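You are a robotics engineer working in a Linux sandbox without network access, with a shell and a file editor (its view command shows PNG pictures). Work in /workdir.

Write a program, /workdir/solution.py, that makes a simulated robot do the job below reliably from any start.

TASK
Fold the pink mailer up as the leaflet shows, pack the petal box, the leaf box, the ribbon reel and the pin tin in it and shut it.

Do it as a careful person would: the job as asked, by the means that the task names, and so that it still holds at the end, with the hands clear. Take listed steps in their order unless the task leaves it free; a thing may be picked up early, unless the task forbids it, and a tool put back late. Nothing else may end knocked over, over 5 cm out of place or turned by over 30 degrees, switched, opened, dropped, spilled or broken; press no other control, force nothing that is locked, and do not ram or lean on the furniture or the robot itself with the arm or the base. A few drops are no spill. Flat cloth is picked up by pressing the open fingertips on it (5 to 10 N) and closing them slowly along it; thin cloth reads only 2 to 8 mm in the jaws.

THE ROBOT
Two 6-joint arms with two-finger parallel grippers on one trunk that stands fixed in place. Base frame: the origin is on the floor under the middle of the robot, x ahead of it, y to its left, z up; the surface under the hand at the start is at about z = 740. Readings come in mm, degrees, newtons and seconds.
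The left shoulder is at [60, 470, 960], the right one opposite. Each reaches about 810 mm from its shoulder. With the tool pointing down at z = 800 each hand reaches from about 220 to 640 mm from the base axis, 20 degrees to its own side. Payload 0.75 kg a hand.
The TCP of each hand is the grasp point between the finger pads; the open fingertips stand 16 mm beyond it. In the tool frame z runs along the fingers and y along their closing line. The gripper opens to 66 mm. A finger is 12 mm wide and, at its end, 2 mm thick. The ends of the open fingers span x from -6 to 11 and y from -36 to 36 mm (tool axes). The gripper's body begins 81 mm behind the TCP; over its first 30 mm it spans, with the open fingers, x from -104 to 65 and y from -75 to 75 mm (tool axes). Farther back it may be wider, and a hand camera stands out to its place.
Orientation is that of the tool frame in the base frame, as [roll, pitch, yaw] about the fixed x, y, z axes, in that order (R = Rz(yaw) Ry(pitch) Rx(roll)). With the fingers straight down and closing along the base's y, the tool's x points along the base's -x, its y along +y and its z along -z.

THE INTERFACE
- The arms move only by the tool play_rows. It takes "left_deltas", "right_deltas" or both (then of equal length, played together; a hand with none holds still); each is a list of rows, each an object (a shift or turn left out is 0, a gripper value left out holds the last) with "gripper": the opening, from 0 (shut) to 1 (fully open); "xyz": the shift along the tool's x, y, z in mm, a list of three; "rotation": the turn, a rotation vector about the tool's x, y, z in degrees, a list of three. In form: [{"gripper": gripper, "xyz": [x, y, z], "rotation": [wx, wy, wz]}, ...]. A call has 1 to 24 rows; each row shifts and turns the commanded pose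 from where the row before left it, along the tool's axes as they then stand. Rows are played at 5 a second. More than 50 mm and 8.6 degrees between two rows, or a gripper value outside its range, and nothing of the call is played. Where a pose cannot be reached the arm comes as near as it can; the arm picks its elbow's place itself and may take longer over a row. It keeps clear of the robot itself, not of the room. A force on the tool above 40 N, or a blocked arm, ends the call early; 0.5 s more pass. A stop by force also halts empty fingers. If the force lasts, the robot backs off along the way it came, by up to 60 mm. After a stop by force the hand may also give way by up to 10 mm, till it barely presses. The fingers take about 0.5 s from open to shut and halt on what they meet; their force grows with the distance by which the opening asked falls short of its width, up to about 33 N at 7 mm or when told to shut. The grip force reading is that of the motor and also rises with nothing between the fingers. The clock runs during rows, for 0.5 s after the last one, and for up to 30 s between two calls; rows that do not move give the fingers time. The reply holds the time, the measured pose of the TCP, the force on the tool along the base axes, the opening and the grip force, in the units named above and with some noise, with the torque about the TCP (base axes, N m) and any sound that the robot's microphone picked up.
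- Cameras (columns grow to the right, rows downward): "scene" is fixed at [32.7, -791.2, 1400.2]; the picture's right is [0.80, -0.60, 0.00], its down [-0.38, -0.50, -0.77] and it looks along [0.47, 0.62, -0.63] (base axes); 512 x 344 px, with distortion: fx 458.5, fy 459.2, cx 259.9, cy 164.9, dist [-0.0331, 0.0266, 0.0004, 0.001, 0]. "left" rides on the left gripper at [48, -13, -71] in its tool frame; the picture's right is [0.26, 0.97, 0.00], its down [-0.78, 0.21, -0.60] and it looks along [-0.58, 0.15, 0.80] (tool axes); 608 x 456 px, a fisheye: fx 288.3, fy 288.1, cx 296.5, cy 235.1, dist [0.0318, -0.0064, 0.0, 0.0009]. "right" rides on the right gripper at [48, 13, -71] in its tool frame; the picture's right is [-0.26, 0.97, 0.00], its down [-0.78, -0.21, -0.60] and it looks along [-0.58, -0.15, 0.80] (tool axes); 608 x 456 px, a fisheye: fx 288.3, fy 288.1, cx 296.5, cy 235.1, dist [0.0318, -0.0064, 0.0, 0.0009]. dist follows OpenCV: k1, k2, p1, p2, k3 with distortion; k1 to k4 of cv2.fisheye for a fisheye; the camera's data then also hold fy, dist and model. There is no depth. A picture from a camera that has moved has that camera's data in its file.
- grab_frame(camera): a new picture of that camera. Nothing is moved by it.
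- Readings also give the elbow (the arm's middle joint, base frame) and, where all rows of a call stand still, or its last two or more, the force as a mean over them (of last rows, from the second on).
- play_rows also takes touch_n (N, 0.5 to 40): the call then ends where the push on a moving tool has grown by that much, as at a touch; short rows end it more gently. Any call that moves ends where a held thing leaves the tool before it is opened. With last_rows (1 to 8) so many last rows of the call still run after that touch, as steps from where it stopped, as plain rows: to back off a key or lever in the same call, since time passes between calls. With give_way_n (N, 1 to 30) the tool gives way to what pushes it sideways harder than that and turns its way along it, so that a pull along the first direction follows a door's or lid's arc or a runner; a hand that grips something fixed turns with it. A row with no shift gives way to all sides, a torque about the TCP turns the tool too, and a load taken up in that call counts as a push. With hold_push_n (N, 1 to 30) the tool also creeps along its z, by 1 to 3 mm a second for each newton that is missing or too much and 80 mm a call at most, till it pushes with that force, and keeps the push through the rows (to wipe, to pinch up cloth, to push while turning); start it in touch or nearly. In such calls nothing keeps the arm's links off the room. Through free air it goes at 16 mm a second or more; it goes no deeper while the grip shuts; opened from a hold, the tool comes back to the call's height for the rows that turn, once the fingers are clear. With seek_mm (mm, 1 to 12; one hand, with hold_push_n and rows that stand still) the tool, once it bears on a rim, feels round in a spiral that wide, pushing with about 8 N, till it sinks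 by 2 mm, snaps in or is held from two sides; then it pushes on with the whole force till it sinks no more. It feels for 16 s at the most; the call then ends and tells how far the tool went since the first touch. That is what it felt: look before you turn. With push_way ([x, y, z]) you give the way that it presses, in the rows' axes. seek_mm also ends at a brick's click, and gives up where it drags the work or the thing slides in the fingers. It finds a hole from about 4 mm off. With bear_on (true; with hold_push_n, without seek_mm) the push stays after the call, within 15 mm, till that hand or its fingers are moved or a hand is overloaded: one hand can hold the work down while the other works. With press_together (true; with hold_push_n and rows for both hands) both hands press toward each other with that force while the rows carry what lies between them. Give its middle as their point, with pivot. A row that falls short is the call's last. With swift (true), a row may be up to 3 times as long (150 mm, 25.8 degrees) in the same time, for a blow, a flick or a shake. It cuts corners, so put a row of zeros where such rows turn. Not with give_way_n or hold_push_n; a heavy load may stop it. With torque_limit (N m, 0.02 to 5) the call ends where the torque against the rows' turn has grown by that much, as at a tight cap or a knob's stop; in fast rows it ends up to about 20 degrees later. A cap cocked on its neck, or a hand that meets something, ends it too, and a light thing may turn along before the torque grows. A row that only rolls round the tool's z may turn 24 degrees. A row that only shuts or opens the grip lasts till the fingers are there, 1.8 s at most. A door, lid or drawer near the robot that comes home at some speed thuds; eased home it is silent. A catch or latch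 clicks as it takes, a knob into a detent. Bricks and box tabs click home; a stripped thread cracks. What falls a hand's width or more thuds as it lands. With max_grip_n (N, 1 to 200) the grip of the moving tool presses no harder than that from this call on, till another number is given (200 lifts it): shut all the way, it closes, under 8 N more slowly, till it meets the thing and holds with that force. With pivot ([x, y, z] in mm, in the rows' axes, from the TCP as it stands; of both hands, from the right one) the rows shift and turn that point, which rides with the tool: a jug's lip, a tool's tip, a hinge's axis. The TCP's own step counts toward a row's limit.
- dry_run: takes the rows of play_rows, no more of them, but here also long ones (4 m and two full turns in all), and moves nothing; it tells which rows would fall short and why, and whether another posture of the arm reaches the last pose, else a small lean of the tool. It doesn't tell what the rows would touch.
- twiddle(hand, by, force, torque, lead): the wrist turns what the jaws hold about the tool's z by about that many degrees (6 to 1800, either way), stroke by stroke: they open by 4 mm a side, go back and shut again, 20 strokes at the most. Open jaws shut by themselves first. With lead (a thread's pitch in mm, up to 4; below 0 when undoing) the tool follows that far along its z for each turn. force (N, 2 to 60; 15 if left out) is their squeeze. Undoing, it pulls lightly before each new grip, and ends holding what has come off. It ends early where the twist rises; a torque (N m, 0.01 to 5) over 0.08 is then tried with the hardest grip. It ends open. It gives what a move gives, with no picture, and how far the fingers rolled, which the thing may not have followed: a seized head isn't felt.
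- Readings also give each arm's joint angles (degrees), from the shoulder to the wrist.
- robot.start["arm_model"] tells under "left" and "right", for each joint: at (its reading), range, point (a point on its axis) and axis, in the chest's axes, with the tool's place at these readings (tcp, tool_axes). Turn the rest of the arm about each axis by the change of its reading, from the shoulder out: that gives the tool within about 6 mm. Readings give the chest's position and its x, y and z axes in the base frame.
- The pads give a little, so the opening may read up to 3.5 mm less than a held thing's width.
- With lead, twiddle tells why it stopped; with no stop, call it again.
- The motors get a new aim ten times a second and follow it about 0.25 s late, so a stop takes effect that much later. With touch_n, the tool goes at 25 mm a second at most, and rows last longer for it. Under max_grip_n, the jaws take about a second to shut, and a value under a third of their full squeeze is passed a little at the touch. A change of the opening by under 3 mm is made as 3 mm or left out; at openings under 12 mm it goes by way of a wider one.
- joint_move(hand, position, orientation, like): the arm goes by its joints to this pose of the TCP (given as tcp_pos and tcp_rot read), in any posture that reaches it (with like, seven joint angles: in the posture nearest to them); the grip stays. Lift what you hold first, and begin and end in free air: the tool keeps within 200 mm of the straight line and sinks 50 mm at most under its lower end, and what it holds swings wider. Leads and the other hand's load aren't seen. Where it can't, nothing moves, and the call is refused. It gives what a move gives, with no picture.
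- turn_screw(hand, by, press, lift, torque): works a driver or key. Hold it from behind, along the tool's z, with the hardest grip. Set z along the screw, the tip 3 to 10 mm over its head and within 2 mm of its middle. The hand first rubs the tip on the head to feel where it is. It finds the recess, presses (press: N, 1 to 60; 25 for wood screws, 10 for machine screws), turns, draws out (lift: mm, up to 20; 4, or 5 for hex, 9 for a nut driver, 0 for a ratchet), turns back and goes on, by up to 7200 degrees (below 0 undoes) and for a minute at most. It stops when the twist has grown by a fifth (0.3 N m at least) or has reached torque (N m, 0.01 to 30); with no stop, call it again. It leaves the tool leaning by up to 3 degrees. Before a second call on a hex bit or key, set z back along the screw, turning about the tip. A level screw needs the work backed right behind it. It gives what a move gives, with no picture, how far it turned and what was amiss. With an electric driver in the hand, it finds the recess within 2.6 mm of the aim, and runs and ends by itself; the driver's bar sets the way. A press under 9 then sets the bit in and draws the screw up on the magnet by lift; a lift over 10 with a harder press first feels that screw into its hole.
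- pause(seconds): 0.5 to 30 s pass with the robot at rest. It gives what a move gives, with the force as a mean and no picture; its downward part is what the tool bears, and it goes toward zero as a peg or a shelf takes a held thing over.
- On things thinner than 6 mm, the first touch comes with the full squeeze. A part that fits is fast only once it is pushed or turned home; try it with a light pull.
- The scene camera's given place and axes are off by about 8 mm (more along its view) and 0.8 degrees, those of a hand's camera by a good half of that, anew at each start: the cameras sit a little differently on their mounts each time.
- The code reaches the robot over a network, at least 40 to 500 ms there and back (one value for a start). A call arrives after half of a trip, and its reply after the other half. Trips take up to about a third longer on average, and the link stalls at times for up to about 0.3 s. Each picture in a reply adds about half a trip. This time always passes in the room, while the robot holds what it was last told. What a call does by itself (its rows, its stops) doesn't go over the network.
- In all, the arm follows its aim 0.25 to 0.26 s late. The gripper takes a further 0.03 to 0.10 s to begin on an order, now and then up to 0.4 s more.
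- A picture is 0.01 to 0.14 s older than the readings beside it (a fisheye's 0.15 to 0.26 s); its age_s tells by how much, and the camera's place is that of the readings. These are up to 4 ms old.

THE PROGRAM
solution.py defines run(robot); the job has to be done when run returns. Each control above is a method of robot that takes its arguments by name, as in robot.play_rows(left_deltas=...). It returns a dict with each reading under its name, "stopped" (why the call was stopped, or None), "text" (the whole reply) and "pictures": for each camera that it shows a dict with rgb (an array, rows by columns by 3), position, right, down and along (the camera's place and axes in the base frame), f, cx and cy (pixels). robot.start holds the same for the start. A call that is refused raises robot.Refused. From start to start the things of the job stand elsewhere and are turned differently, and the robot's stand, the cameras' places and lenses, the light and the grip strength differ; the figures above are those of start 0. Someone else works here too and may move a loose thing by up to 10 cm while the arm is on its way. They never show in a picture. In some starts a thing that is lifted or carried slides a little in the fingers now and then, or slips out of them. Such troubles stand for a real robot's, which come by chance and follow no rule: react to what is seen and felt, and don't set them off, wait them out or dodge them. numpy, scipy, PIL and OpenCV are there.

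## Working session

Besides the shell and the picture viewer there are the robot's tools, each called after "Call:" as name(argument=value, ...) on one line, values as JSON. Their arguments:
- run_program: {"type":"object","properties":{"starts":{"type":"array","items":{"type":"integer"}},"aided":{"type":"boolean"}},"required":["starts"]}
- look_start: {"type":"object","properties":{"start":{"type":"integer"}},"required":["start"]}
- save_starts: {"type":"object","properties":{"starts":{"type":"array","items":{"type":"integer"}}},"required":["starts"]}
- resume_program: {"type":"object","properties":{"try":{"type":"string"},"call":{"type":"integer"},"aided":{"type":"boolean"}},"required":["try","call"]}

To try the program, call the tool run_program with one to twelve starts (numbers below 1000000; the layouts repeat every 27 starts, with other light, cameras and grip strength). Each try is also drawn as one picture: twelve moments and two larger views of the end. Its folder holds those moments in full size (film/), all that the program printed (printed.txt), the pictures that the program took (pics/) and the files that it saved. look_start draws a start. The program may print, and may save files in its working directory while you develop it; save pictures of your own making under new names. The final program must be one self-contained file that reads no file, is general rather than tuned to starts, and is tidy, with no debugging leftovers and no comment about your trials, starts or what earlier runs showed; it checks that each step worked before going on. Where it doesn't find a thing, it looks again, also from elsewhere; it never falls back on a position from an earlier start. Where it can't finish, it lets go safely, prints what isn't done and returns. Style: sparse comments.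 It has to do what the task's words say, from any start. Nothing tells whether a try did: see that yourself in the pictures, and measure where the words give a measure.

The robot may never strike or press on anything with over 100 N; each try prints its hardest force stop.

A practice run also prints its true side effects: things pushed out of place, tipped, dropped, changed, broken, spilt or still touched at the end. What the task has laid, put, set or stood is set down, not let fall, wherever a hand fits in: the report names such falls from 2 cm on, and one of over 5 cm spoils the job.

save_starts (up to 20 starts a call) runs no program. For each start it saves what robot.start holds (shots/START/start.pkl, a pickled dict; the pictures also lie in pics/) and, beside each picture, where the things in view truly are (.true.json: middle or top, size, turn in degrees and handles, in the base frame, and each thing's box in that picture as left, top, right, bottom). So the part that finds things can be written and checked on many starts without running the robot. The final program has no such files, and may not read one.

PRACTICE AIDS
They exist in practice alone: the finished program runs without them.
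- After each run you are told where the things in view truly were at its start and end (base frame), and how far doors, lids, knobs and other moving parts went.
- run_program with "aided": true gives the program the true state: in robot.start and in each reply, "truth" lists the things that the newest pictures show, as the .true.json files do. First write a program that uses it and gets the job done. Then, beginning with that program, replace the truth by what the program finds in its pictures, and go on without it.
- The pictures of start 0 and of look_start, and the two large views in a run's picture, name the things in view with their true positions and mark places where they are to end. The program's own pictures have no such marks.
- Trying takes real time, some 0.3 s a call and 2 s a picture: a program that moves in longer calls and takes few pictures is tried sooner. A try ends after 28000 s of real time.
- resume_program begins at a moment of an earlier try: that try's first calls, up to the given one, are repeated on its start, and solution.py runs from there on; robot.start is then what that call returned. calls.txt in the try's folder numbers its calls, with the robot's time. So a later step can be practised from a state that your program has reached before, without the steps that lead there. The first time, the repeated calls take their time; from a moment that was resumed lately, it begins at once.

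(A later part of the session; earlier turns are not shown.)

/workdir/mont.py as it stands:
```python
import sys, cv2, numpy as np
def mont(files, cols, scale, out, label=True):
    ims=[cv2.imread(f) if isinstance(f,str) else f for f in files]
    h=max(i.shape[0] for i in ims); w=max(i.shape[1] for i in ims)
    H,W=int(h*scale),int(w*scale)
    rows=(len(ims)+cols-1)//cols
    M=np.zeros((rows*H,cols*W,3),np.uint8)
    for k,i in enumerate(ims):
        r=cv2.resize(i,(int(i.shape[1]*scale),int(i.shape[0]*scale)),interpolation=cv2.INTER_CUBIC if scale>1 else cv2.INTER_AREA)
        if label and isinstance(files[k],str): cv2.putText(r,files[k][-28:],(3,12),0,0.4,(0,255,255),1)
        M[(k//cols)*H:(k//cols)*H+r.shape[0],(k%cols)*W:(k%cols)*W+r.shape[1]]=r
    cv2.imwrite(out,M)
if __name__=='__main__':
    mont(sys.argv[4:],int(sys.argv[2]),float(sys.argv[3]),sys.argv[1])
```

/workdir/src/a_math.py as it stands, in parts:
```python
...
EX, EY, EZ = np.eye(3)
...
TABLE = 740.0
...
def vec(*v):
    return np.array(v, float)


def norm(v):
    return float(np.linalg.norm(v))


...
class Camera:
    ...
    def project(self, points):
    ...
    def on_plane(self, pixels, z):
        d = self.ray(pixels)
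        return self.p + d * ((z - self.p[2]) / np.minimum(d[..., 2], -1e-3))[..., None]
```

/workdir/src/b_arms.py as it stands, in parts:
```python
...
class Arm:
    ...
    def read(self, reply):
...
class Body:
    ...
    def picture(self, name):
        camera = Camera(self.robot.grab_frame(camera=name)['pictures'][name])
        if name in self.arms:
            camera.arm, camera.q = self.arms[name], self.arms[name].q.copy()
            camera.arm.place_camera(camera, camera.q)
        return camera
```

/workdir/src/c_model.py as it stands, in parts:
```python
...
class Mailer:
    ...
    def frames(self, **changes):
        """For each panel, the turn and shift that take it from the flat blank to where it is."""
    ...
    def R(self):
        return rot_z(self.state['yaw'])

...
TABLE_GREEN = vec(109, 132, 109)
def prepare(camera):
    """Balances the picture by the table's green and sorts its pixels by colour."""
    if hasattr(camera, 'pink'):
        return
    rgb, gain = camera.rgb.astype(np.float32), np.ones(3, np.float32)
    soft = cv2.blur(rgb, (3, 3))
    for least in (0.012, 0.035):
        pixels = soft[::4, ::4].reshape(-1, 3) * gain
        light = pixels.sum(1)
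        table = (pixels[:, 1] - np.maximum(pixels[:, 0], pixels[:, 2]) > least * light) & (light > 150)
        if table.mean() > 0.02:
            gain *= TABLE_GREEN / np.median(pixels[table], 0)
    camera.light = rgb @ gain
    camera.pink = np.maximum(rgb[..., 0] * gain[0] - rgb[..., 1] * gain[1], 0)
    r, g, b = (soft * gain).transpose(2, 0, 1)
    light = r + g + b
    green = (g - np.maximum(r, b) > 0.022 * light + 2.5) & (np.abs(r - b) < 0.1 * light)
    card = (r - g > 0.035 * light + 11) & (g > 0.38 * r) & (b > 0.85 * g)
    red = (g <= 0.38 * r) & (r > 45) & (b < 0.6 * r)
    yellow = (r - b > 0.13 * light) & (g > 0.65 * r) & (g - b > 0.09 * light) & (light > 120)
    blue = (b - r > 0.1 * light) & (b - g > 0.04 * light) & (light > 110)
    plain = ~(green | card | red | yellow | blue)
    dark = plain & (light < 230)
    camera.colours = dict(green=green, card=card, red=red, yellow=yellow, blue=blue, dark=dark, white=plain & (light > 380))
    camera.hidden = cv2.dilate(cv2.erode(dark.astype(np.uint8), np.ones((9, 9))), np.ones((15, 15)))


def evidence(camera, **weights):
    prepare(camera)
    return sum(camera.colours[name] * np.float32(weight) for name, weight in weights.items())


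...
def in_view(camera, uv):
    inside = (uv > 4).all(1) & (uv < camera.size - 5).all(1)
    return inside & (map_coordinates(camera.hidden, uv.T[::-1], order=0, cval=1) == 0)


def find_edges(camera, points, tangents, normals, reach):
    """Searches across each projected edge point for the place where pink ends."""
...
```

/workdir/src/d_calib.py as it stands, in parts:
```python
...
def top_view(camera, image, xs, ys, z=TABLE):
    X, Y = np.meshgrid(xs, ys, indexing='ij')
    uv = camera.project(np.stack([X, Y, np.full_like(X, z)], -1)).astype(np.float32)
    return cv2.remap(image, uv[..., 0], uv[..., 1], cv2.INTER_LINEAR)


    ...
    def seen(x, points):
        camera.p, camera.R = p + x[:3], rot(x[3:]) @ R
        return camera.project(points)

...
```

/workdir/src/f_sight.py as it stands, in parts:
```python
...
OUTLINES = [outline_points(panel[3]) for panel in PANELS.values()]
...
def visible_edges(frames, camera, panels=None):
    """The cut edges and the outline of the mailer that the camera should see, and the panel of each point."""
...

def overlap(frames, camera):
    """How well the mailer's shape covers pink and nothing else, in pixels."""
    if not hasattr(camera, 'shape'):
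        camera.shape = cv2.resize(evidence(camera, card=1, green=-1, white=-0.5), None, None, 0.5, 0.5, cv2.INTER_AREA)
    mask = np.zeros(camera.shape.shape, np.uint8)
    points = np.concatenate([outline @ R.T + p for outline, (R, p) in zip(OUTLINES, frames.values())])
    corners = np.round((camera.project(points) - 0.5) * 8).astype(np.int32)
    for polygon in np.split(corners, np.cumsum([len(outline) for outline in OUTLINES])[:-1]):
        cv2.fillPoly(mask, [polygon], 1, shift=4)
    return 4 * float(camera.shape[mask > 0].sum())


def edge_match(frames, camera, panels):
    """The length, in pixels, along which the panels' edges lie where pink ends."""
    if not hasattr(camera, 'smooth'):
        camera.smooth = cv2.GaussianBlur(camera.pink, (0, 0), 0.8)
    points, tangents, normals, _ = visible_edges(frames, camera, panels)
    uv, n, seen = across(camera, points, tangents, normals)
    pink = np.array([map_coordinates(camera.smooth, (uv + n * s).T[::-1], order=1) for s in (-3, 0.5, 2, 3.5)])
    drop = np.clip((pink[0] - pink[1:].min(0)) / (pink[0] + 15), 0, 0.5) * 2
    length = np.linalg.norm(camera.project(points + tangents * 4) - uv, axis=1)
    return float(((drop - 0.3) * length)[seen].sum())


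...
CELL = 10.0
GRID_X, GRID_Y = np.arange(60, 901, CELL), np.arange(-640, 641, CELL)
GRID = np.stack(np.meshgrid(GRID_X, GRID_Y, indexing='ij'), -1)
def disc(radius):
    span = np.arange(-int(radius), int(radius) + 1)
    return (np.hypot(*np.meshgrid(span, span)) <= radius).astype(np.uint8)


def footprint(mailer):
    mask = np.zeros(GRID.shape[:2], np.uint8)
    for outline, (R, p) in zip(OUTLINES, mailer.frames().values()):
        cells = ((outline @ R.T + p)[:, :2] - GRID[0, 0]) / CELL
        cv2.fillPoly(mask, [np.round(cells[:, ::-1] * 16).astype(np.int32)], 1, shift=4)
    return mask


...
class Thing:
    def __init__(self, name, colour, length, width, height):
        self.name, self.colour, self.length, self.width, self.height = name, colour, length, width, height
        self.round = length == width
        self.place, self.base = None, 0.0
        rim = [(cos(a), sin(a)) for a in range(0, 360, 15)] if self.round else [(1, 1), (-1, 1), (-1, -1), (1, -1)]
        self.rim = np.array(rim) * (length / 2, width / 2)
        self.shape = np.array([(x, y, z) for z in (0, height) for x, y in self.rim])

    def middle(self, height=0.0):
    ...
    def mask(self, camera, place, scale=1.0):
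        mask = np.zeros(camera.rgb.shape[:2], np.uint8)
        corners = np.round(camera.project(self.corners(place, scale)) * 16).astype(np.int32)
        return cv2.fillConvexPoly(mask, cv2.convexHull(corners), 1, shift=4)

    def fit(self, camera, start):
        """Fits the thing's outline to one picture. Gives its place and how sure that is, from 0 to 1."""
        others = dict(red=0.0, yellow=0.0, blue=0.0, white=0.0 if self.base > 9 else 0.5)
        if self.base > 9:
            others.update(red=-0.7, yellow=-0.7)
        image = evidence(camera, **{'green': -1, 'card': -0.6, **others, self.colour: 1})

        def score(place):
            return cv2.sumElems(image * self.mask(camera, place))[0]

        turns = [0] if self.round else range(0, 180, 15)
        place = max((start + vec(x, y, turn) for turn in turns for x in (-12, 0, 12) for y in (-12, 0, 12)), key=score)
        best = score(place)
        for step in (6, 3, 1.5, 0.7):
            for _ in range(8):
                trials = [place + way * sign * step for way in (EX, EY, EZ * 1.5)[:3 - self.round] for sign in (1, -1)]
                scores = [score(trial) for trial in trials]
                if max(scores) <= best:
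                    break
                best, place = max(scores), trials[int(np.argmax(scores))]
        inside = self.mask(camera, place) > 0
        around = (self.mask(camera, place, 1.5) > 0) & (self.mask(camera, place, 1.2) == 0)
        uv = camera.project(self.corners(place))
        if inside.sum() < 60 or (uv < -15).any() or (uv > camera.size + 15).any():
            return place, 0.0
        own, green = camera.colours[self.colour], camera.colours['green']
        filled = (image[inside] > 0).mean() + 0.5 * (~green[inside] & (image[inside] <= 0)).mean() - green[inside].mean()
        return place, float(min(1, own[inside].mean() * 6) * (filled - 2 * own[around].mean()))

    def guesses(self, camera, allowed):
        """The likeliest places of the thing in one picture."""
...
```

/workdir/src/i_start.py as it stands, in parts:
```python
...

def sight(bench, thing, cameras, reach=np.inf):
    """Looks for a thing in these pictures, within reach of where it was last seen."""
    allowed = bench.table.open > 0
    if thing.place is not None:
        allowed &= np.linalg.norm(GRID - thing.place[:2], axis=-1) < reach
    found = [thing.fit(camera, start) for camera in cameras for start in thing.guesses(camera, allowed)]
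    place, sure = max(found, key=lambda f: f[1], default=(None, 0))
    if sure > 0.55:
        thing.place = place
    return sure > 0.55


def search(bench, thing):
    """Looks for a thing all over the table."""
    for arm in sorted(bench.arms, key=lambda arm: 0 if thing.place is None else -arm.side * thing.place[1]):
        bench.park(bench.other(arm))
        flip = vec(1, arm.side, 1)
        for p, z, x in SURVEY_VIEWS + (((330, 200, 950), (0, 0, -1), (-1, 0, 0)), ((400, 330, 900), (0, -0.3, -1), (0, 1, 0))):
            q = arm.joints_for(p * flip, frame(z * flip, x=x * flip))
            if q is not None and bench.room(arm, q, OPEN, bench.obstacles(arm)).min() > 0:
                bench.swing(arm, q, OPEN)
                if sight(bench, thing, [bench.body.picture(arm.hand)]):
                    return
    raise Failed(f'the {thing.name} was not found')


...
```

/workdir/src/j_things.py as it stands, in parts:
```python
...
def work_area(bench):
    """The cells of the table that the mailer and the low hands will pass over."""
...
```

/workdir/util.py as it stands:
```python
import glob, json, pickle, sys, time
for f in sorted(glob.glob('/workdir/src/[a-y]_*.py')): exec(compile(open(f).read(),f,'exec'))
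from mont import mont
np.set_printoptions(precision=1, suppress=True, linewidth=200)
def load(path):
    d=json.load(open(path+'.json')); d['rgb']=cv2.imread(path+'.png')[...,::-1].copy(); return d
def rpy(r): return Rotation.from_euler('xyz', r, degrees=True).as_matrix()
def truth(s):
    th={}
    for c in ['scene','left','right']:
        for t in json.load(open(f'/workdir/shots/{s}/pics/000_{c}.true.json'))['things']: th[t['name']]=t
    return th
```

```bash
cd /workdir && cat > viz.py <<'EOF'
from util import *
def rundir(run): return glob.glob(f'/workdir/runs/{run}*')[0]
def dump(run): return pickle.load(open(rundir(run)+'/dump.pkl','rb'))
def cam_of(run,d):
    c=Camera(load(f"{rundir(run)}/pics/{d['n']:03d}_{d['hand']}")); c.p,c.R,c.n,c.hand=d['p'].copy(),d['R'].copy(),d['n'],d['hand']
    c.slip,c.play=np.zeros(6),vec(1.2,1.2,1.2,0.35,0.35,0.35); return c
def mailer_of(state):
    m=Mailer(0,0,0); m.state.update(state); return m
def bgr(c): return np.ascontiguousarray(c.rgb[...,::-1]).copy()
def draw(m,c,reach=3):
    im=bgr(c); P,T,N,o=visible_edges(m.frames(),c); f,n,ok=find_edges(c,P,T,N,reach); uv=c.project(P); v=in_view(c,uv)
    good=ok&(np.abs(((uv-f)*n).sum(1))<1.5)
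    for p,g,s in zip(uv,good,v):
        if np.abs(p).max()<2000: cv2.circle(im,tuple(int(round(x*4)) for x in p),5,(0,255,0) if g else (0,0,255) if s else (255,128,0),-1,shift=2)
    return im
def classes(c):
    prepare(c); im=np.full(c.rgb.shape,128,np.uint8)
    for k,col in dict(green=(0,140,0),card=(200,150,255),red=(0,0,255),yellow=(0,255,255),blue=(255,0,0),dark=(0,0,0),white=(255,255,255)).items(): im[c.colours[k]]=col
    return im
EOF
ls runs/053_start6 runs/053_start6/pics | head -30; cat > t1.py <<'EOF'
from viz import *
run='053_start6'; D=dump(run); cams=[cam_of(run,d) for d in D[0]['cams']]
far=cams[-6:]
mont([bgr(c) for c in far]+[classes(c) for c in far],6,0.52,'v/a.png')
EOF
python3 t1.py
```

```text
runs/053_start6:
calls.txt
cks.pkl
dump.pkl
film
film.png
pics
printed.txt
solution.py
trace.txt

runs/053_start6/pics:
000_left.json
000_left.png
000_right.json
000_right.png
000_scene.json
000_scene.png
003_scene.json
003_scene.png
005_left.json
005_left.png
008_left.json
008_left.png
010_left.json
010_left.png
013_left.json
013_left.png
017_left.json
017_left.pngTraceback (most recent call last):
  File "/workdir/t1.py", line 2, in <module>
    run='053_start6'; D=dump(run); cams=[cam_of(run,d) for d in D[0]['cams']]
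                                         ~~~~~~^^^^^^^
  File "/workdir/viz.py", line 5, in cam_of
    c=Camera(load(f"{rundir(run)}/pics/{d['n']:03d}_{d['hand']}")); c.p,c.R,c.n,c.hand=d['p'].copy(),d['R'].copy(),d['n'],d['hand']
             ~~~~^^^^^^^^^^^^^^^^^^^^^^^^^^^^^^^^^^^^^^^^^^^^^^^^
  File "/workdir/util.py", line 6, in load
    d=json.load(open(path+'.json')); d['rgb']=cv2.imread(path+'.png')[...,::-1].copy(); return d
                ~~~~^^^^^^^^^^^^^^
FileNotFoundError: [Errno 2] No such file or directory: '/workdir/runs/053_start6/pics/007_left.json'
```

View /workdir/v/a.png

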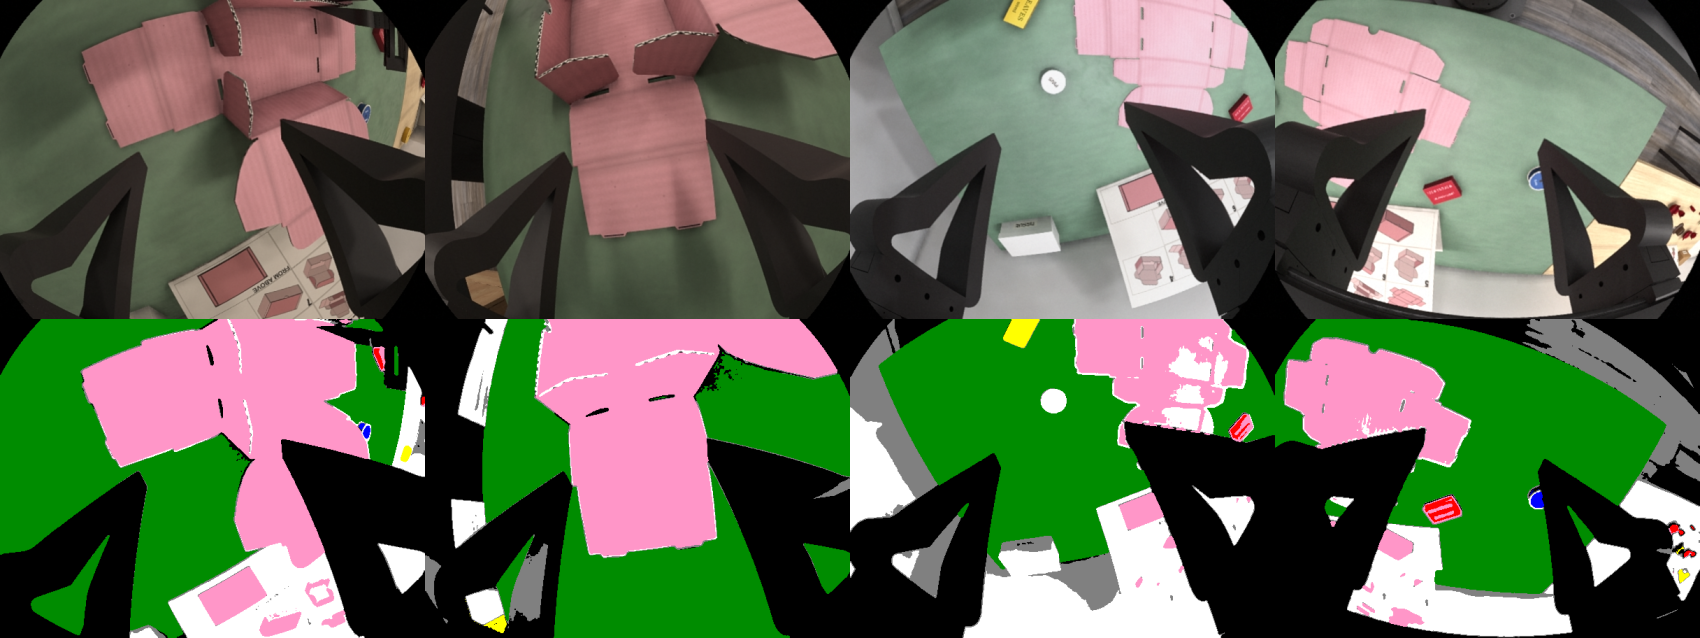

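```bash
cd /workdir && head -30 runs/053_start6/calls.txt | cut -c1-120; tail -2 runs/053_start6/calls.txt | cut -c1-120; ls runs/053_start6/pics | grep png | tr '\n' ' '; python3 -c "
from viz import *
print([(d['n'],d['hand']) for d in dump('053_start6')[0]['cams']])"
```

```text
1 1.5 s joint_move
2 3.9 s joint_move
3 4.1 s grab_frame
4 7.3 s play_rows
5 7.5 s grab_frame
6 10.4 s play_rows
7 10.7 s grab_frame
8 14.3 s play_rows
9 14.5 s grab_frame
10 17.9 s play_rows
11 18.1 s grab_frame
12 23.7 s play_rows
13 24.6 s play_rows
14 24.8 s grab_frame
15 27.4 s play_rows
16 27.6 s grab_frame
17 30.4 s play_rows
18 30.6 s grab_frame
19 33.0 s play_rows
20 33.2 s grab_frame
21 35.6 s play_rows
22 35.8 s grab_frame
23 38.0 s play_rows
24 38.2 s grab_frame
25 42.5 s play_rows
26 42.7 s grab_frame
27 45.7 s play_rows
28 45.9 s grab_frame
29 49.3 s play_rows
30 49.5 s grab_frame
44 73.8 s play_rows
45 74.0 s grab_frame
000_left.png 000_right.png 000_scene.png 003_scene.png 005_left.png 008_left.png 010_left.png 013_left.png 017_left.png 019_left.png 022_left.png 024_left.png 027_left.png 029_left.png 032_right.png 034_right.png 037_right.png 039_right.png 043_right.png 045_right.png 048_right.png 050_right.png 053_right.png 055_right.png [(5, 'left'), (7, 'left'), (9, 'left'), (11, 'left'), (14, 'left'), (16, 'left'), (18, 'left'), (26, 'right'), (28, 'right'), (30, 'right'), (32, 'right'), (35, 'right'), (37, 'right'), (39, 'right'), (20, 'left'), (22, 'left'), (24, 'left'), (41, 'right'), (43, 'right'), (45, 'right')]
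```

```bash
cd /workdir && python3 - <<'EOF'
s=open('viz.py').read()
s=s.replace('''def cam_of(run,d):
    c=Camera(load(f"{rundir(run)}/pics/{d['n']:03d}_{d['hand']}"));''','''def picfile(run,n):
    calls=[int(l.split()[0]) for l in open(rundir(run)+'/calls.txt') if 'grab_frame' in l]
    files=sorted(glob.glob(rundir(run)+'/pics/*.png'),key=lambda f:int(f.split('/')[-1].split('_')[0]))
    return files[calls.index(n)-len(calls)][:-4]
def cam_of(run,d):
    c=Camera(load(picfile(run,d['n'])));''')
open('viz.py','w').write(s)
EOF
python3 t1.py
```

```text
(no output)
```

View /workdir/v/a.png

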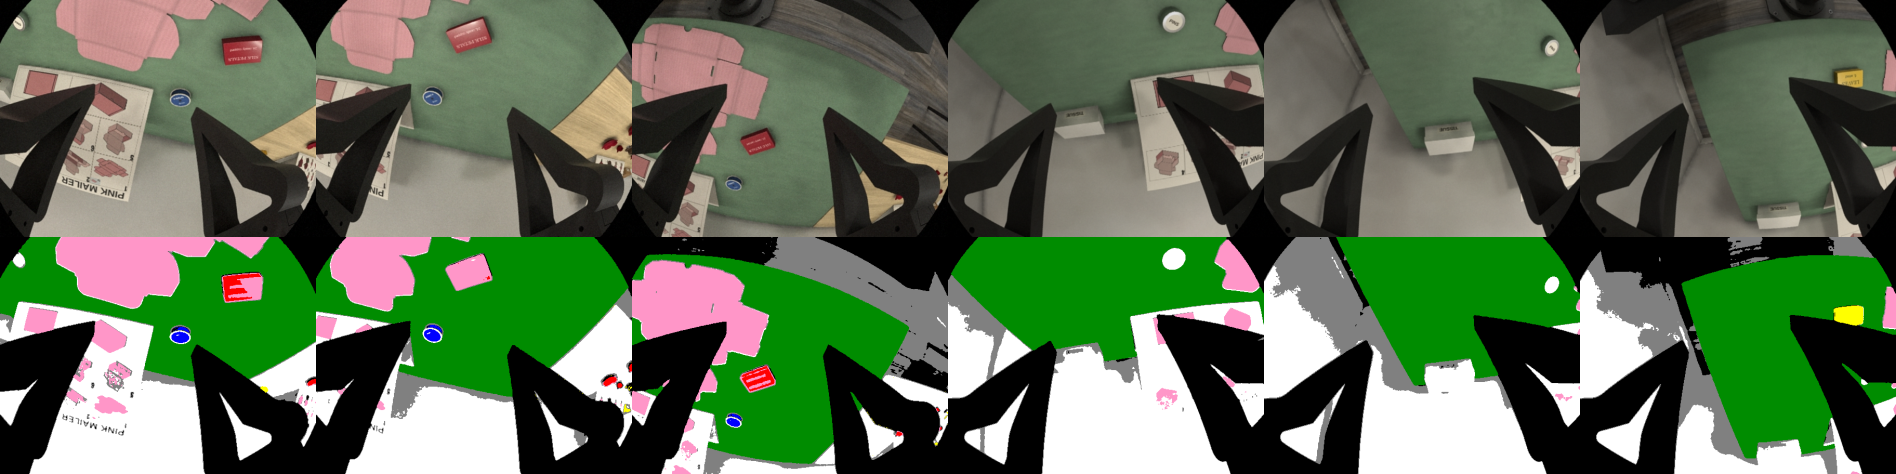

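```bash
cd /workdir && cat >> viz.py <<'EOF'
import zlib, io
class _U(pickle.Unpickler):
    def find_class(s, mod, name): return globals()[name] if mod=='devmod' else super().find_class(mod,name)
def checkpoint(run,n=None):
    ck=pickle.load(open(rundir(run)+'/cks.pkl','rb')); return _U(io.BytesIO(zlib.decompress(ck[n or min(ck)]))).load()
EOF
cat > t1.py <<'EOF'
from viz import *
ims=[]
for s in (6,18,20,3):
    run=f'053_start{s}'; n,T,b,_=checkpoint(run); area=work_area(b)
    im=np.zeros(GRID.shape[:2]+(3,),np.uint8); im[b.table.open>0]=(0,120,0); im[area]+=np.uint8((120,0,0)); im[footprint(b.mailer)>0]=(200,150,255)
    for j,e in enumerate(b.table.ends): im[min(len(GRID_X)-1,int((e-60)/10)),j]=(255,255,255)
    for k in ('petal box','leaf box','ribbon reel','pin tin'): im[np.linalg.norm(GRID-T[k]['centre'][:2],axis=-1)<28]=(0,255,255)
    im[:,np.abs(GRID_Y)%200==0]//=2; im[GRID_X%200==0]//=2
    ims.append(cv2.resize(im[::-1,::-1],None,None,4,4,cv2.INTER_NEAREST))
mont(ims,2,1,'v/a.png')
EOF
python3 t1.py
```

```text
(no output)
```

View /workdir/v/a.png

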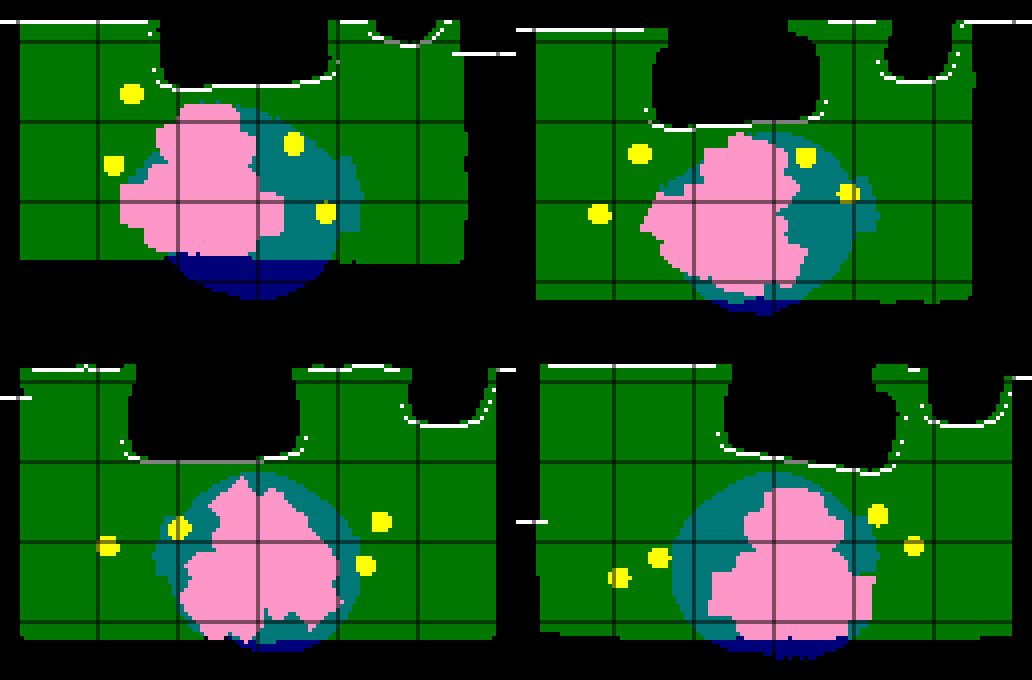

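```bash
cd /workdir && cat > t1.py <<'EOF'
from viz import *
def soft(c):
    rgb=c.rgb.astype(np.float32); s=cv2.blur(rgb,(3,3)); gain=np.ones(3,np.float32)
    for least in (0.012,0.035):
        px=s[::4,::4].reshape(-1,3)*gain; l=px.sum(1); t=(px[:,1]-np.maximum(px[:,0],px[:,2])>least*l)&(l>150)
        if t.mean()>0.02: gain*=TABLE_GREEN/np.median(px[t],0)
    return s*gain
for s in (6,18,20,3):
    run=f'053_start{s}'; n,T,b,_=checkpoint(run); out=[]; card=[]
    for d in dump(run)[0]['cams']:
        c=cam_of(run,d); prepare(c); im=soft(c); t=b.things[0]; m=(t.mask(c,t.place,0.7)>0)&(im[...,0]>45)&~c.colours['dark']&~c.colours['green']
        if m.sum()>150: out.append('%.2f/%.0f'%(np.percentile((im[...,1]/im[...,0].clip(1))[m],60),np.median(im[...,0][m])))
        k=c.colours['card']
        if k.sum()>5000: card.append(np.percentile((im[...,1]/im[...,0].clip(1))[k],[3,50]))
    print(s,out,np.round(np.min(card,0)*100),np.round(np.max(card,0)*100))
for f in sorted(glob.glob('runs/0[45]*_start17/pics/*.png'))[::4]:
    if 'scene' in f: continue
    c=Camera(load(f[:-4])); prepare(c); im=soft(c); k=cv2.erode((c.colours['card']|c.colours['red']).astype(np.uint8),np.ones((5,5)))>0
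    if k.sum()>5000: print(f[5:8],np.round(100*np.percentile((im[...,1]/im[...,0].clip(1))[k],[1,5,20,50])),end=' ')
EOF
python3 t1.py
```

```text
6 ['0.66/70', '0.38/159', '0.41/70', '0.37/160', '0.42/150', '0.53/76', '0.48/106', '0.46/92', '0.45/160', '0.64/185', '0.37/162'] [47. 73.] [72. 75.]
18 ['0.40/97', '0.36/164', '0.37/153', '0.34/176', '0.37/160', '0.48/116', '0.37/156', '0.35/102', '0.38/71', '0.31/157', '0.48/176', '0.35/174'] [41. 71.] [71. 74.]
20 ['0.36/161', '0.30/118', '0.47/104', '0.33/160', '0.33/148', '0.44/164', '0.41/159', '0.56/119', '0.46/170', '0.48/163'] [44. 71.] [70. 75.]
3 ['0.50/170', '0.47/121', '0.41/155', '0.33/153', '0.49/107', '0.37/153', '0.95/231'] [63. 70.] [70. 75.]
051 [66. 67. 70. 74.] 
```

```bash
cd /workdir && sed -i 's/^for s in (6,18,20,3):/for s in ():/; s#runs/0\[45\]\*_start17/pics/\*.png.))\[::4\]#runs/0[2345]*_start17/pics/*.png\x27))[::2]#' t1.py && python3 t1.py
```

```text
051 [58. 61. 68. 71.] 051 [57. 59. 64. 73.] 051 [60. 63. 70. 74.] 
```

```bash
cd /workdir && for r in runs/0[2345]*_start17; do echo -n "$r:$(ls $r/pics/*.png 2>/dev/null| grep -vc scene) "; done; echo; cat runs/051_start17/printed.txt | cut -c1-200 | tail -12
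```

```text
runs/020_start17:0 runs/021_start17:0 runs/022_start17:0 runs/023_start17:0 runs/024_start17:0 runs/025_start17:0 runs/026_start17:0 runs/027_start17:0 runs/028_start17:0 runs/029_start17:0 runs/030_start17:0 runs/031_start17:0 runs/032_start17:0 runs/033_start17:0 runs/034_start17:0 runs/035_start17:0 runs/036_start17:0 runs/037_start17:0 runs/038_start17:0 runs/039_start17:0 runs/040_start17:0 runs/041_start17:0 runs/042_start17:0 runs/043_start17:0 runs/044_start17:0 runs/045_start17:0 runs/046_start17:0 runs/047_start17:0 runs/048_start17:0 runs/049_start17:0 runs/050_start17:0 runs/051_start17:5 
{'front': 89.0, 'back': 75.1, 'lid': -52.7, 'flap': 6.2, 'right front ear': 103.4, 'left front ear': -13.2, 'right back ear': 94.6, 'left back ear': -26.3, 'right wing': 1.3, 'left wing': 1.3, 'right 
```

```bash
cd /workdir && python3 - <<'EOF'
s=open('src/c_model.py').read()
s=s.replace("(g > 0.38 * r) & (b > 0.85 * g)","(g > 0.52 * r) & (b > 0.85 * g)").replace("red = (g <= 0.38 * r) & (r > 45) & (b < 0.6 * r)","red = (g <= 0.52 * r) & (r > 45) & (b < 0.7 * r) & (b > 0.6 * g)")
open('src/c_model.py','w').write(s)
s=open('src/f_sight.py').read()
a=s.index('def overlap('); b=s.index('def edge_match(')
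s=s[:a]+'''def silhouette(frames, camera, scale=1.0):
    mask = np.zeros((camera.size[::-1] * scale).astype(int), np.uint8)
    points = np.concatenate([outline @ R.T + p for outline, (R, p) in zip(OUTLINES, frames.values())])
    corners = np.round(((camera.project(points) + 0.5) * scale - 0.5) * 16).astype(np.int32)
    for polygon in np.split(corners, np.cumsum([len(outline) for outline in OUTLINES])[:-1]):
        cv2.fillPoly(mask, [polygon], 1, shift=4)
    return mask


def overlap(frames, camera):
    """How well the mailer's shape covers pink and nothing else, in pixels."""
    if not hasattr(camera, 'shape'):
        camera.shape = cv2.resize(evidence(camera, card=1, green=-1, white=-0.5), None, None, 0.5, 0.5, cv2.INTER_AREA)
    return 4 * float(camera.shape[silhouette(frames, camera, 0.5) > 0].sum())


'''+s[b:]
a=s.index('    def fit(self, camera, start):')
s=s[:a]+'''    def sort_pixels(self, camera, mailer):
        """The pixels of the thing's colour, those of what it may stand on, and the pale ones of lettering and rims."""
        prepare(camera)
        c = camera.colours
        if self.base:
            ground = np.any([c[name] for name in ('green', 'card', 'red', 'yellow', 'blue') if name != self.colour], 0)
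            return c[self.colour], ground, c['white'] & (self.colour != 'white')
        blank = (cv2.dilate(silhouette(mailer.frames(), camera), disc(4)) > 0) & (c['card'] | c['white'])
        own = (c[self.colour] | c['card'] & (self.colour == 'red')) & ~blank
        return own, c['green'] | blank, c['white'] & ~blank & ~own

    def fit(self, camera, pixels, start):
        """Fits the thing's outline to one picture. Gives its place and how sure that is, from 0 to 1."""
        own, ground, pale = pixels
        image = own.astype(np.float32) - ground * np.float32(0.8) + pale * np.float32(0.3)

        def score(place):
            return cv2.sumElems(image * self.mask(camera, place))[0]

        turns = [0] if self.round else range(0, 180, 15)
        place = max((start + vec(x, y, turn) for turn in turns for x in (-12, 0, 12) for y in (-12, 0, 12)), key=score)
        best = score(place)
        for step in (6, 3, 1.5, 0.7):
            for _ in range(8):
                trials = [place + way * sign * step for way in (EX, EY, EZ * 1.5)[:3 - self.round] for sign in (1, -1)]
                scores = [score(trial) for trial in trials]
                if max(scores) <= best:
                    break
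                best, place = max(scores), trials[int(np.argmax(scores))]
        inside = self.mask(camera, place) > 0
        around = (self.mask(camera, place, 1.6) > 0) & (self.mask(camera, place, 1.25) == 0) & ~camera.colours['dark']
        uv = camera.project(self.corners(place))
        if min(inside.sum(), around.sum()) < 60 or (uv < -15).any() or (uv > camera.size + 15).any():
            return place, 0.0
        filled = 0.5 + 0.5 * (own | pale)[inside].mean() - 1.5 * ground[inside].mean() - 2 * own[around].mean()
        return place, float(min(1, own[inside].mean() * 3) * min(1, ground[around].mean() / 0.7) * filled)

    def find(self, camera, mailer, allowed):
        """Fits at the likeliest places in one picture."""
        cell, pixels = CELL / 2, self.sort_pixels(camera, mailer)
        xs, ys = np.arange(GRID_X[0], GRID_X[-1] + 1, cell), np.arange(GRID_Y[0], GRID_Y[-1] + 1, cell)
        own = top_view(camera, pixels[0].astype(np.float32), xs, ys, TABLE + self.base + self.height)
        ring = disc(13) - np.pad(disc(10), 3)
        merit = cv2.filter2D(own, -1, disc(4) / disc(4).sum()) - 3 * cv2.filter2D(own, -1, ring / ring.sum())
        merit = merit[::2, ::2] * allowed
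        for _ in range(2):
            peak = np.unravel_index(merit.argmax(), merit.shape)
            if merit[peak] > 0.12:
                yield self.fit(camera, pixels, vec(*GRID[peak], 0))
            merit[np.linalg.norm(GRID - GRID[peak], axis=-1) < 60] = 0
'''
open('src/f_sight.py','w').write(s)
s=open('src/i_start.py').read()
s=s.replace("found = [thing.fit(camera, start) for camera in cameras for start in thing.guesses(camera, allowed)]","found = [fit for camera in cameras for fit in thing.find(camera, bench.mailer, allowed)]")
open('src/i_start.py','w').write(s)
EOF
cat > t1.py <<'EOF'
from viz import *
for s in (6,18,20,3):
    run=f'053_start{s}'; n,T,b,_=checkpoint(run); cams=[cam_of(run,d) for d in dump(run)[0]['cams']]
    for t in b.things:
        good,bad=[],[]
        for c in cams:
            for p,sure in t.find(c,b.mailer,b.table.open>0):
                e=norm(p[:2]-T[t.name]['centre'][:2])
                if sure>0.3: (good if e<30 else bad).append('%.0f/%.0f'%(sure*100,e))
        print(s,t.name[:4],' '.join(good),'BAD',bad)
EOF
python3 t1.py
```

```text
6 peta 51/20 96/9 61/4 96/9 97/9 68/5 69/12 72/16 97/9 98/8 97/10 BAD ['35/307', '34/488', '31/435']
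6 leaf 100/8 99/16 99/16 84/7 94/5 BAD []
6 ribb 41/8 83/10 59/11 44/10 82/14 88/9 90/9 89/12 BAD []
6 pin  51/28 42/27 61/9 40/13 BAD ['38/449', '67/356', '34/35']
18 peta 71/8 95/6 94/6 90/8 94/6 93/11 77/5 79/12 80/9 97/5 98/5 97/4 BAD ['66/388', '42/124']
18 leaf 99/2 91/1 65/7 90/3 33/24 99/2 99/2 BAD []
18 ribb 80/4 31/10 59/13 59/13 31/9 95/5 BAD []
18 pin  51/3 33/18 33/19 31/22 71/7 34/25 40/18 BAD ['31/385', '36/38', '76/202', '48/31', '58/122', '36/537']
20 peta 98/1 98/0 96/1 96/1 97/2 94/3 64/11 BAD ['31/428', '32/50', '75/291']
20 leaf 98/2 94/3 98/5 87/2 73/2 98/3 98/2 99/3 BAD []
20 ribb 40/3 56/7 57/7 90/8 89/7 95/2 BAD []
20 pin  42/10 80/2 BAD ['43/354', '52/395', '36/660', '71/113']
3 peta 53/5 96/5 96/5 95/5 74/3 72/6 89/6 BAD ['37/295']
3 leaf 97/5 98/9 94/9 80/6 99/5 BAD []
3 ribb 79/5 61/10 100/6 BAD []
3 pin  43/12 76/6 62/5 BAD ['34/425', '35/133', '37/672', '35/137', '72/375', '33/565']
```

```bash
cd /workdir && cat > t1.py <<'EOF'
from viz import *
ims=[]
for s in (6,18,20,3):
    run=f'053_start{s}'; n,T,b,_=checkpoint(run); cams=[cam_of(run,d) for d in dump(run)[0]['cams']]
    for t in (b.things[3],b.things[0]):
        for c in cams:
            for p,sure in t.find(c,b.mailer,b.table.open>0):
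                e=norm(p[:2]-T[t.name]['centre'][:2])
                if sure>0.45 and (t.round or e>30):
                    uv=c.project(t.corners(p)); o=uv.mean(0); r=max(25,np.ptp(uv,axis=0).max()); pair=[]
                    for im in (bgr(c),classes(c)):
                        A=np.array([[60/r,0,60-o[0]*60/r],[0,60/r,60-o[1]*60/r]]); w=cv2.warpAffine(im,A,(120,120))
                        cv2.polylines(w,[cv2.convexHull((uv@A[:,:2].T+A[:,2]).astype(np.int32))],True,(255,0,255)); pair.append(w)
                    w=np.vstack(pair); cv2.putText(w,'%s %.0f/%.0f'%(t.name[:2],sure*100,e),(2,12),0,0.4,(0,255,255)); ims.append(w)
mont(ims,8,1.3,'v/a.png')
EOF
python3 t1.py
```

```text
(no output)
```

View /workdir/v/a.png

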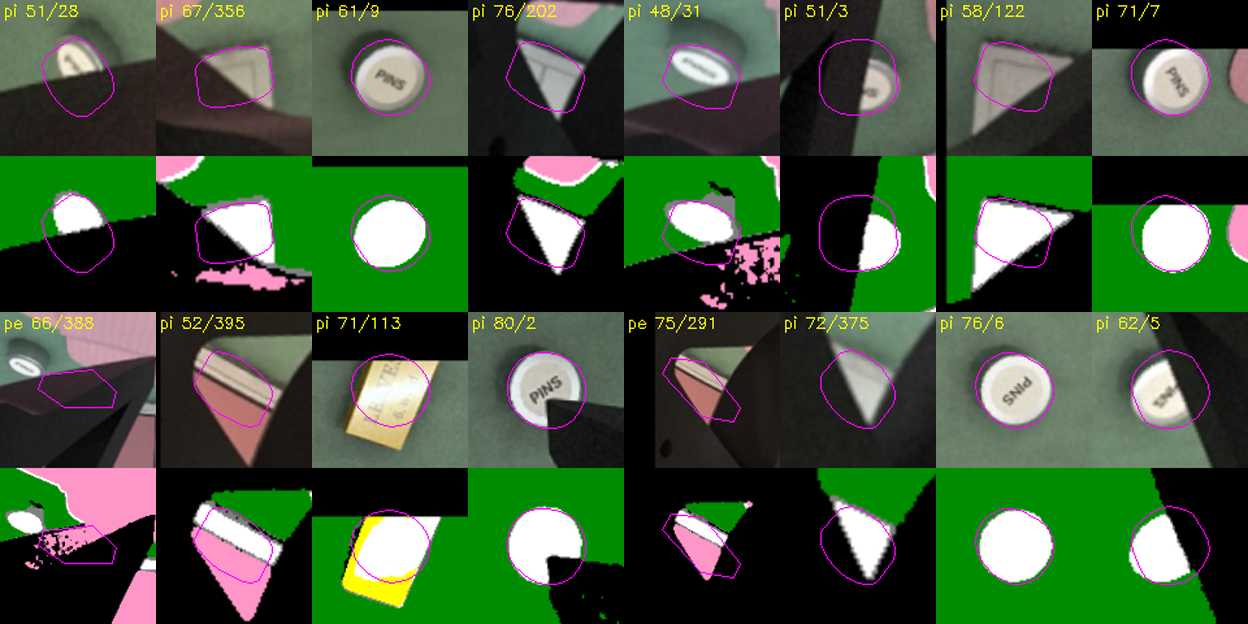

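```bash
cd /workdir && python3 - <<'EOF'
s=open('src/f_sight.py').read()
s=s.replace("""        self.shape = np.array([(x, y, z) for z in (0, height) for x, y in self.rim])
""","""        # The tin's sides mirror what is around it: only its top can be told by colour.
        self.shape = np.array([(x, y, z) for z in (height - 1 if colour == 'white' else 0, height) for x, y in self.rim])
""")
s=s.replace("""(self.mask(camera, place, 1.25) == 0) & ~camera.colours['dark']""","""(self.mask(camera, place, 1.25) == 0)""")
s=s.replace("""        if min(inside.sum(), around.sum()) < 60 or (uv < -15).any() or (uv > camera.size + 15).any():
            return place, 0.0
        filled = 0.5 + 0.5 * (own | pale)[inside].mean() - 1.5 * ground[inside].mean() - 2 * own[around].mean()
        return place, float(min(1, own[inside].mean() * 3) * min(1, ground[around].mean() / 0.7) * filled)
""","""        if inside.sum() < 60 or (uv < -15).any() or (uv > camera.size + 15).any():
            return place, 0.0
        filled = 0.3 + 0.7 * (own | pale)[inside].mean() - 1.2 * ground[inside].mean() - 2 * own[around].mean()
        return place, float(min(1, own[inside].mean() * 3) * min(1, 0.2 + ground[around].mean()) * filled)
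""")
open('src/f_sight.py','w').write(s)
s=open('src/i_start.py').read()
a=s.index('def sight('); b=s.index('def search(')
s=s[:a]+'''def sight(bench, thing, cameras, reach=np.inf):
    """Looks for a thing in these pictures, within reach of where it was last seen. A new place needs a clearer view."""
    allowed = cv2.erode(bench.table.open, disc(2)) > 0
    for other in bench.things:
        if other.place is not None:
            away = np.linalg.norm(GRID - other.place[:2], axis=-1)
            allowed &= away < reach if other is thing else (away > 32) | (thing.base > 0)
    found = [(sure + 0.25 * (thing.place is not None and norm((place - thing.place)[:2]) < 22), place)
             for camera in cameras for place, sure in thing.find(camera, bench.mailer, allowed)]
    sure, place = max(found, key=lambda f: f[0], default=(0, None))
    if sure > 0.72:
        thing.place = place
    return sure > 0.72


'''+s[b:]
open('src/i_start.py','w').write(s)
EOF
cat > t2.py <<'EOF'
from viz import *
for s in (6,18,20,3):
    run=f'053_start{s}'; n,T,b,_=checkpoint(run); cams=[cam_of(run,d) for d in dump(run)[0]['cams']]
    for t in b.things:
        good,bad=[],[]
        for c in cams:
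            for p,sure in t.find(c,b.mailer,cv2.erode(b.table.open, disc(2))>0):
                e=norm(p[:2]-T[t.name]['centre'][:2])
                if sure>0.3: (good if e<30 else bad).append('%.0f/%.0f'%(sure*100,e))
        print(s,t.name[:4],' '.join(good),'BAD',bad)
EOF
python3 t2.py
```

```text
6 peta 95/9 45/4 95/9 95/9 44/5 38/12 71/16 96/9 97/8 96/10 BAD []
6 leaf 99/8 99/16 99/16 68/7 79/5 BAD []
6 ribb 78/10 50/11 36/10 76/14 84/9 87/9 85/12 BAD []
6 pin  62/9 43/13 BAD ['32/449', '40/356', '31/420']
18 peta 39/8 93/6 92/6 74/8 92/6 78/11 56/5 42/12 42/9 96/5 97/5 96/4 BAD ['32/124']
18 leaf 99/2 66/1 38/7 66/3 99/2 98/2 BAD []
18 ribb 73/4 50/13 50/13 93/5 BAD []
18 pin  36/18 36/19 34/22 73/7 37/25 BAD ['32/31', '44/121']
20 peta 97/1 97/0 95/1 95/1 89/2 90/3 35/11 BAD ['33/428']
20 leaf 97/2 76/3 97/5 69/2 97/3 98/2 98/3 BAD []
20 ribb 49/7 49/7 46/8 44/7 94/2 BAD []
20 pin  77/2 BAD ['35/352', '62/113']
3 peta 95/5 95/5 93/5 72/3 35/6 84/6 BAD []
3 leaf 96/5 97/9 63/9 54/6 99/5 BAD []
3 ribb 61/5 50/10 100/6 BAD []
3 pin  76/6 43/5 BAD ['35/137']
```

```bash
cd /workdir && cat > t1.py <<'EOF'
from viz import *
for s in (6,18,20,3):
    run=f'053_start{s}'; n,T,b,_=checkpoint(run); cams=[cam_of(run,d) for d in dump(run)[0]['cams']]; t=b.things[3]
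    print([ (k,T[k]['size']) for k in T if 'size' in T[k]])
    for c in cams:
        own,ground,pale=t.sort_pixels(c,b.mailer); uv=c.project(vec(*T['pin tin']['centre'][:2],757))
        k,lab,st,cen=cv2.connectedComponentsWithStats(own.astype(np.uint8))
        if k<2: continue
        i=1+np.linalg.norm(cen[1:]-uv,axis=1).argmin()
        if norm(cen[i]-uv)<25:
            P=c.on_plane(np.argwhere(lab==i)[:,::-1],757)[:,:2]; print(s,c.n,st[i,4],'diam',4*np.sqrt(np.linalg.eigvalsh(np.cov(P.T))),P.mean(0)-T['pin tin']['centre'][:2], uv)
EOF
python3 t1.py
```

```text
[('pink mailer', [176.0, 109.0, 3.0]), ('petal box', [70.0, 48.0, 18.0]), ('inside', [132.0, 82.0]), ('leaf box', [66.0, 36.0, 17.0]), ('ribbon reel', [50.0, 50.0, 18.0]), ('pin tin', [43.0, 43.0, 17.0])]
6 5 281 diam [22.5 46.7] [-2.3 -7.9] [139. 166.]
6 7 348 diam [40.2 48.9] [ 5.7 -7.4] [272.9 273.6]
6 11 476 diam [41.7 47.7] [ 4.1 -5.6] [585.7 228.8]
6 14 94 diam [12.8 35.1] [ -1.8 -19.7] [ 37.9 348.5]
6 18 296 diam [35.9 49.6] [ 5.  -7.4] [ 55.8 169.9]
6 28 596 diam [40.5 45.3] [ 2.8 -4.1] [ 22.2 208.4]
6 35 540 diam [42.9 47.8] [ 2.4 -4.9] [255.9 406.4]
6 37 693 diam [42.6 47.2] [ 1.8 -4.5] [409.7 317.4]
6 39 436 diam [31.2 49. ] [ 3.3 -0.9] [217.8 212.2]
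6 20 435 diam [31.6 43.8] [ 5.1 -1.8] [36.2 40.8]
6 41 1460 diam [44.1 44.6] [ 3.5 -6.8] [441.6  38.5]
6 43 684 diam [44.1 44.7] [ 3.7 -7.9] [558.9  89.3]
6 45 92 diam [12.8 35.1] [ 16.2 -16.2] [556.7 268.1]
[('pink mailer', [176.0, 109.0, 3.0]), ('petal box', [70.0, 48.0, 18.0]), ('inside', [132.0, 82.0]), ('leaf box', [66.0, 36.0, 17.0]), ('ribbon reel', [50.0, 50.0, 18.0]), ('pin tin', [43.0, 43.0, 17.0]), ('leaflet', [420.0, 193.0, 265.0]), ('white stock box', [154.0, 104.0, 58.0])]
18 7 463 diam [38.9 45.8] [-3.   5.4] [288.1 266.8]
18 9 242 diam [25.  50.2] [ 0.1 11.1] [473.  253.8]
18 11 683 diam [39.1 46. ] [-2.1  6.4] [584.  208.5]
18 18 439 diam [34.8 47.4] [-3.   4.9] [ 79.1 162.6]
18 26 534 diam [21.9 43.7] [ 2.9 12.9] [178.4 280.5]
18 28 862 diam [38.1 42.9] [-3.9  6.3] [ 26.9 221.8]
18 35 872 diam [43.2 46.4] [-2.6  4.7] [252.4 424.7]
18 37 1225 diam [43.8 46.2] [-2.5  5.4] [435.6 326.5]
18 39 986 diam [41.4 45.6] [-3.4  5. ] [253.3 221.9]
18 20 62 diam [ 6.7 25.2] [ 9.  13.8] [ 3.9 56.2]
18 41 1625 diam [44.2 45.2] [-0.3  5.6] [434.   21.9]
18 43 631 diam [40.6 46.2] [1.1 7. ] [529.4  59.7]
18 45 167 diam [15.2 51.4] [ 0.2 11.8] [524.5 249.7]
[('pink mailer', [176.0, 109.0, 3.0]), ('petal box', [70.0, 48.0, 18.0]), ('inside', [132.0, 82.0]), ('leaf box', [66.0, 36.0, 17.0]), ('ribbon reel', [50.0, 50.0, 18.0]), ('pin tin', [43.0, 43.0, 17.0]), ('leaflet', [420.0, 193.0, 265.0]), ('white stock box', [154.0, 104.0, 58.0])]
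20 5 519 diam [33.8 41.4] [-1.6  1. ] [76.4 19.6]
20 9 216 diam [36.9 49.1] [-3.   1.2] [283.5 256. ]
20 11 295 diam [28.4 49.3] [-3.1 -0.3] [466.8 344.7]
20 35 159 diam [ 8.7 31.9] [-18.   -3.3] [ 80.7 294.3]
20 37 543 diam [15.6 39.2] [8.2 5.8] [187.9 276.5]
20 39 846 diam [25.3 36.8] [1.  1.2] [ 11.4 149.1]
20 45 1245 diam [38.4 46.9] [-5.8 -2.8] [404.4 148.4]
[('pink mailer', [176.0, 109.0, 3.0]), ('petal box', [70.0, 48.0, 18.0]), ('inside', [132.0, 82.0]), ('leaf box', [66.0, 36.0, 17.0]), ('ribbon reel', [50.0, 50.0, 18.0]), ('pin tin', [43.0, 43.0, 17.0]), ('leaflet', [420.0, 193.0, 265.0]), ('white stock box', [154.0, 104.0, 58.0])]
3 5 437 diam [35.7 42.7] [ 1.8 -2.2] [101.7  96.3]
3 7 272 diam [34.1 42.4] [ 2.1 -3.6] [202.5 249.7]
3 9 189 diam [36.  51.8] [ 2.3 -3.9] [355.9 259.9]
3 18 1 diam [nan nan] [ 3.9 15.1] [ -9.3 108.5]
3 26 669 diam [36.2 41.9] [ 1.5 -1.6] [ 71.  255.4]
3 35 393 diam [26.5 45.9] [-2.5 -7.2] [144.3 358.5]
3 37 791 diam [41.9 44.8] [-0.1 -1.6] [289.2 320.8]
3 39 646 diam [37.4 44.3] [ 0.3 -0.7] [121.6 196.4]
3 41 1719 diam [35.9 44.5] [ 4.2 -5.4] [240.6  10.6]
3 43 1493 diam [43.6 44.4] [ 0.1 -7.4] [420.7  50.7]
3 45 590 diam [31.6 46.7] [  2.  -11.4] [417.9 257.7]/workdir/t1.py:11: RuntimeWarning: Degrees of freedom <= 0 for slice
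  P=c.on_plane(np.argwhere(lab==i)[:,::-1],757)[:,:2]; print(s,c.n,st[i,4],'diam',4*np.sqrt(np.linalg.eigvalsh(np.cov(P.T))),P.mean(0)-T['pin tin']['centre'][:2], uv)
numpy/lib/_function_base_impl.py:2914: RuntimeWarning: divide by zero encountered in divide
  c *= np.true_divide(1, fact)
numpy/lib/_function_base_impl.py:2914: RuntimeWarning: invalid value encountered in multiply
  c *= np.true_divide(1, fact)
```

```bash
cd /workdir && cat > t1.py <<'EOF'
from viz import *
run=f'053_start6'; n,T,b,_=checkpoint(run); cams=[cam_of(run,d) for d in dump(run)[0]['cams']]; t=b.things[3]
print(t.shape[:3],t.shape[-2:])
for c in cams[-3:-1]:
    print(list(t.find(c,b.mailer,cv2.erode(b.table.open, disc(2))>0)))
    own,ground,pale=px=t.sort_pixels(c,b.mailer); p,s=t.fit(c,px,vec(548,-96,0)); ins=t.mask(c,p)>0; ar=(t.mask(c,p,1.6)>0)&(t.mask(c,p,1.25)==0)
    print(p,s,ins.sum(),own[ins].mean(),ground[ins].mean(),own[ar].mean(),ground[ar].mean())
EOF
python3 t1.py
```

```text
[[21.5  0.   0. ]
 [20.8  5.6  0. ]
 [18.6 10.7  0. ]] [[ 18.6 -10.8  17. ]
 [ 20.8  -5.6  17. ]]
[(array([553.7, -91.1,   0. ]), 0.6241758241758242), (array([806., 337.,   0.]), -0.19051246537396122)]
[554.  -90.8   0. ] 0.6264608599779492 1814 0.7971334068357222 0.19294377067254687 0.0 1.0
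[(array([556.7, -83.5,   0. ]), 0.43267838676318504)]
[551. -93.   0.] 0.376470588235294 1020 0.6705882352941176 0.32745098039215687 0.0 1.0
```

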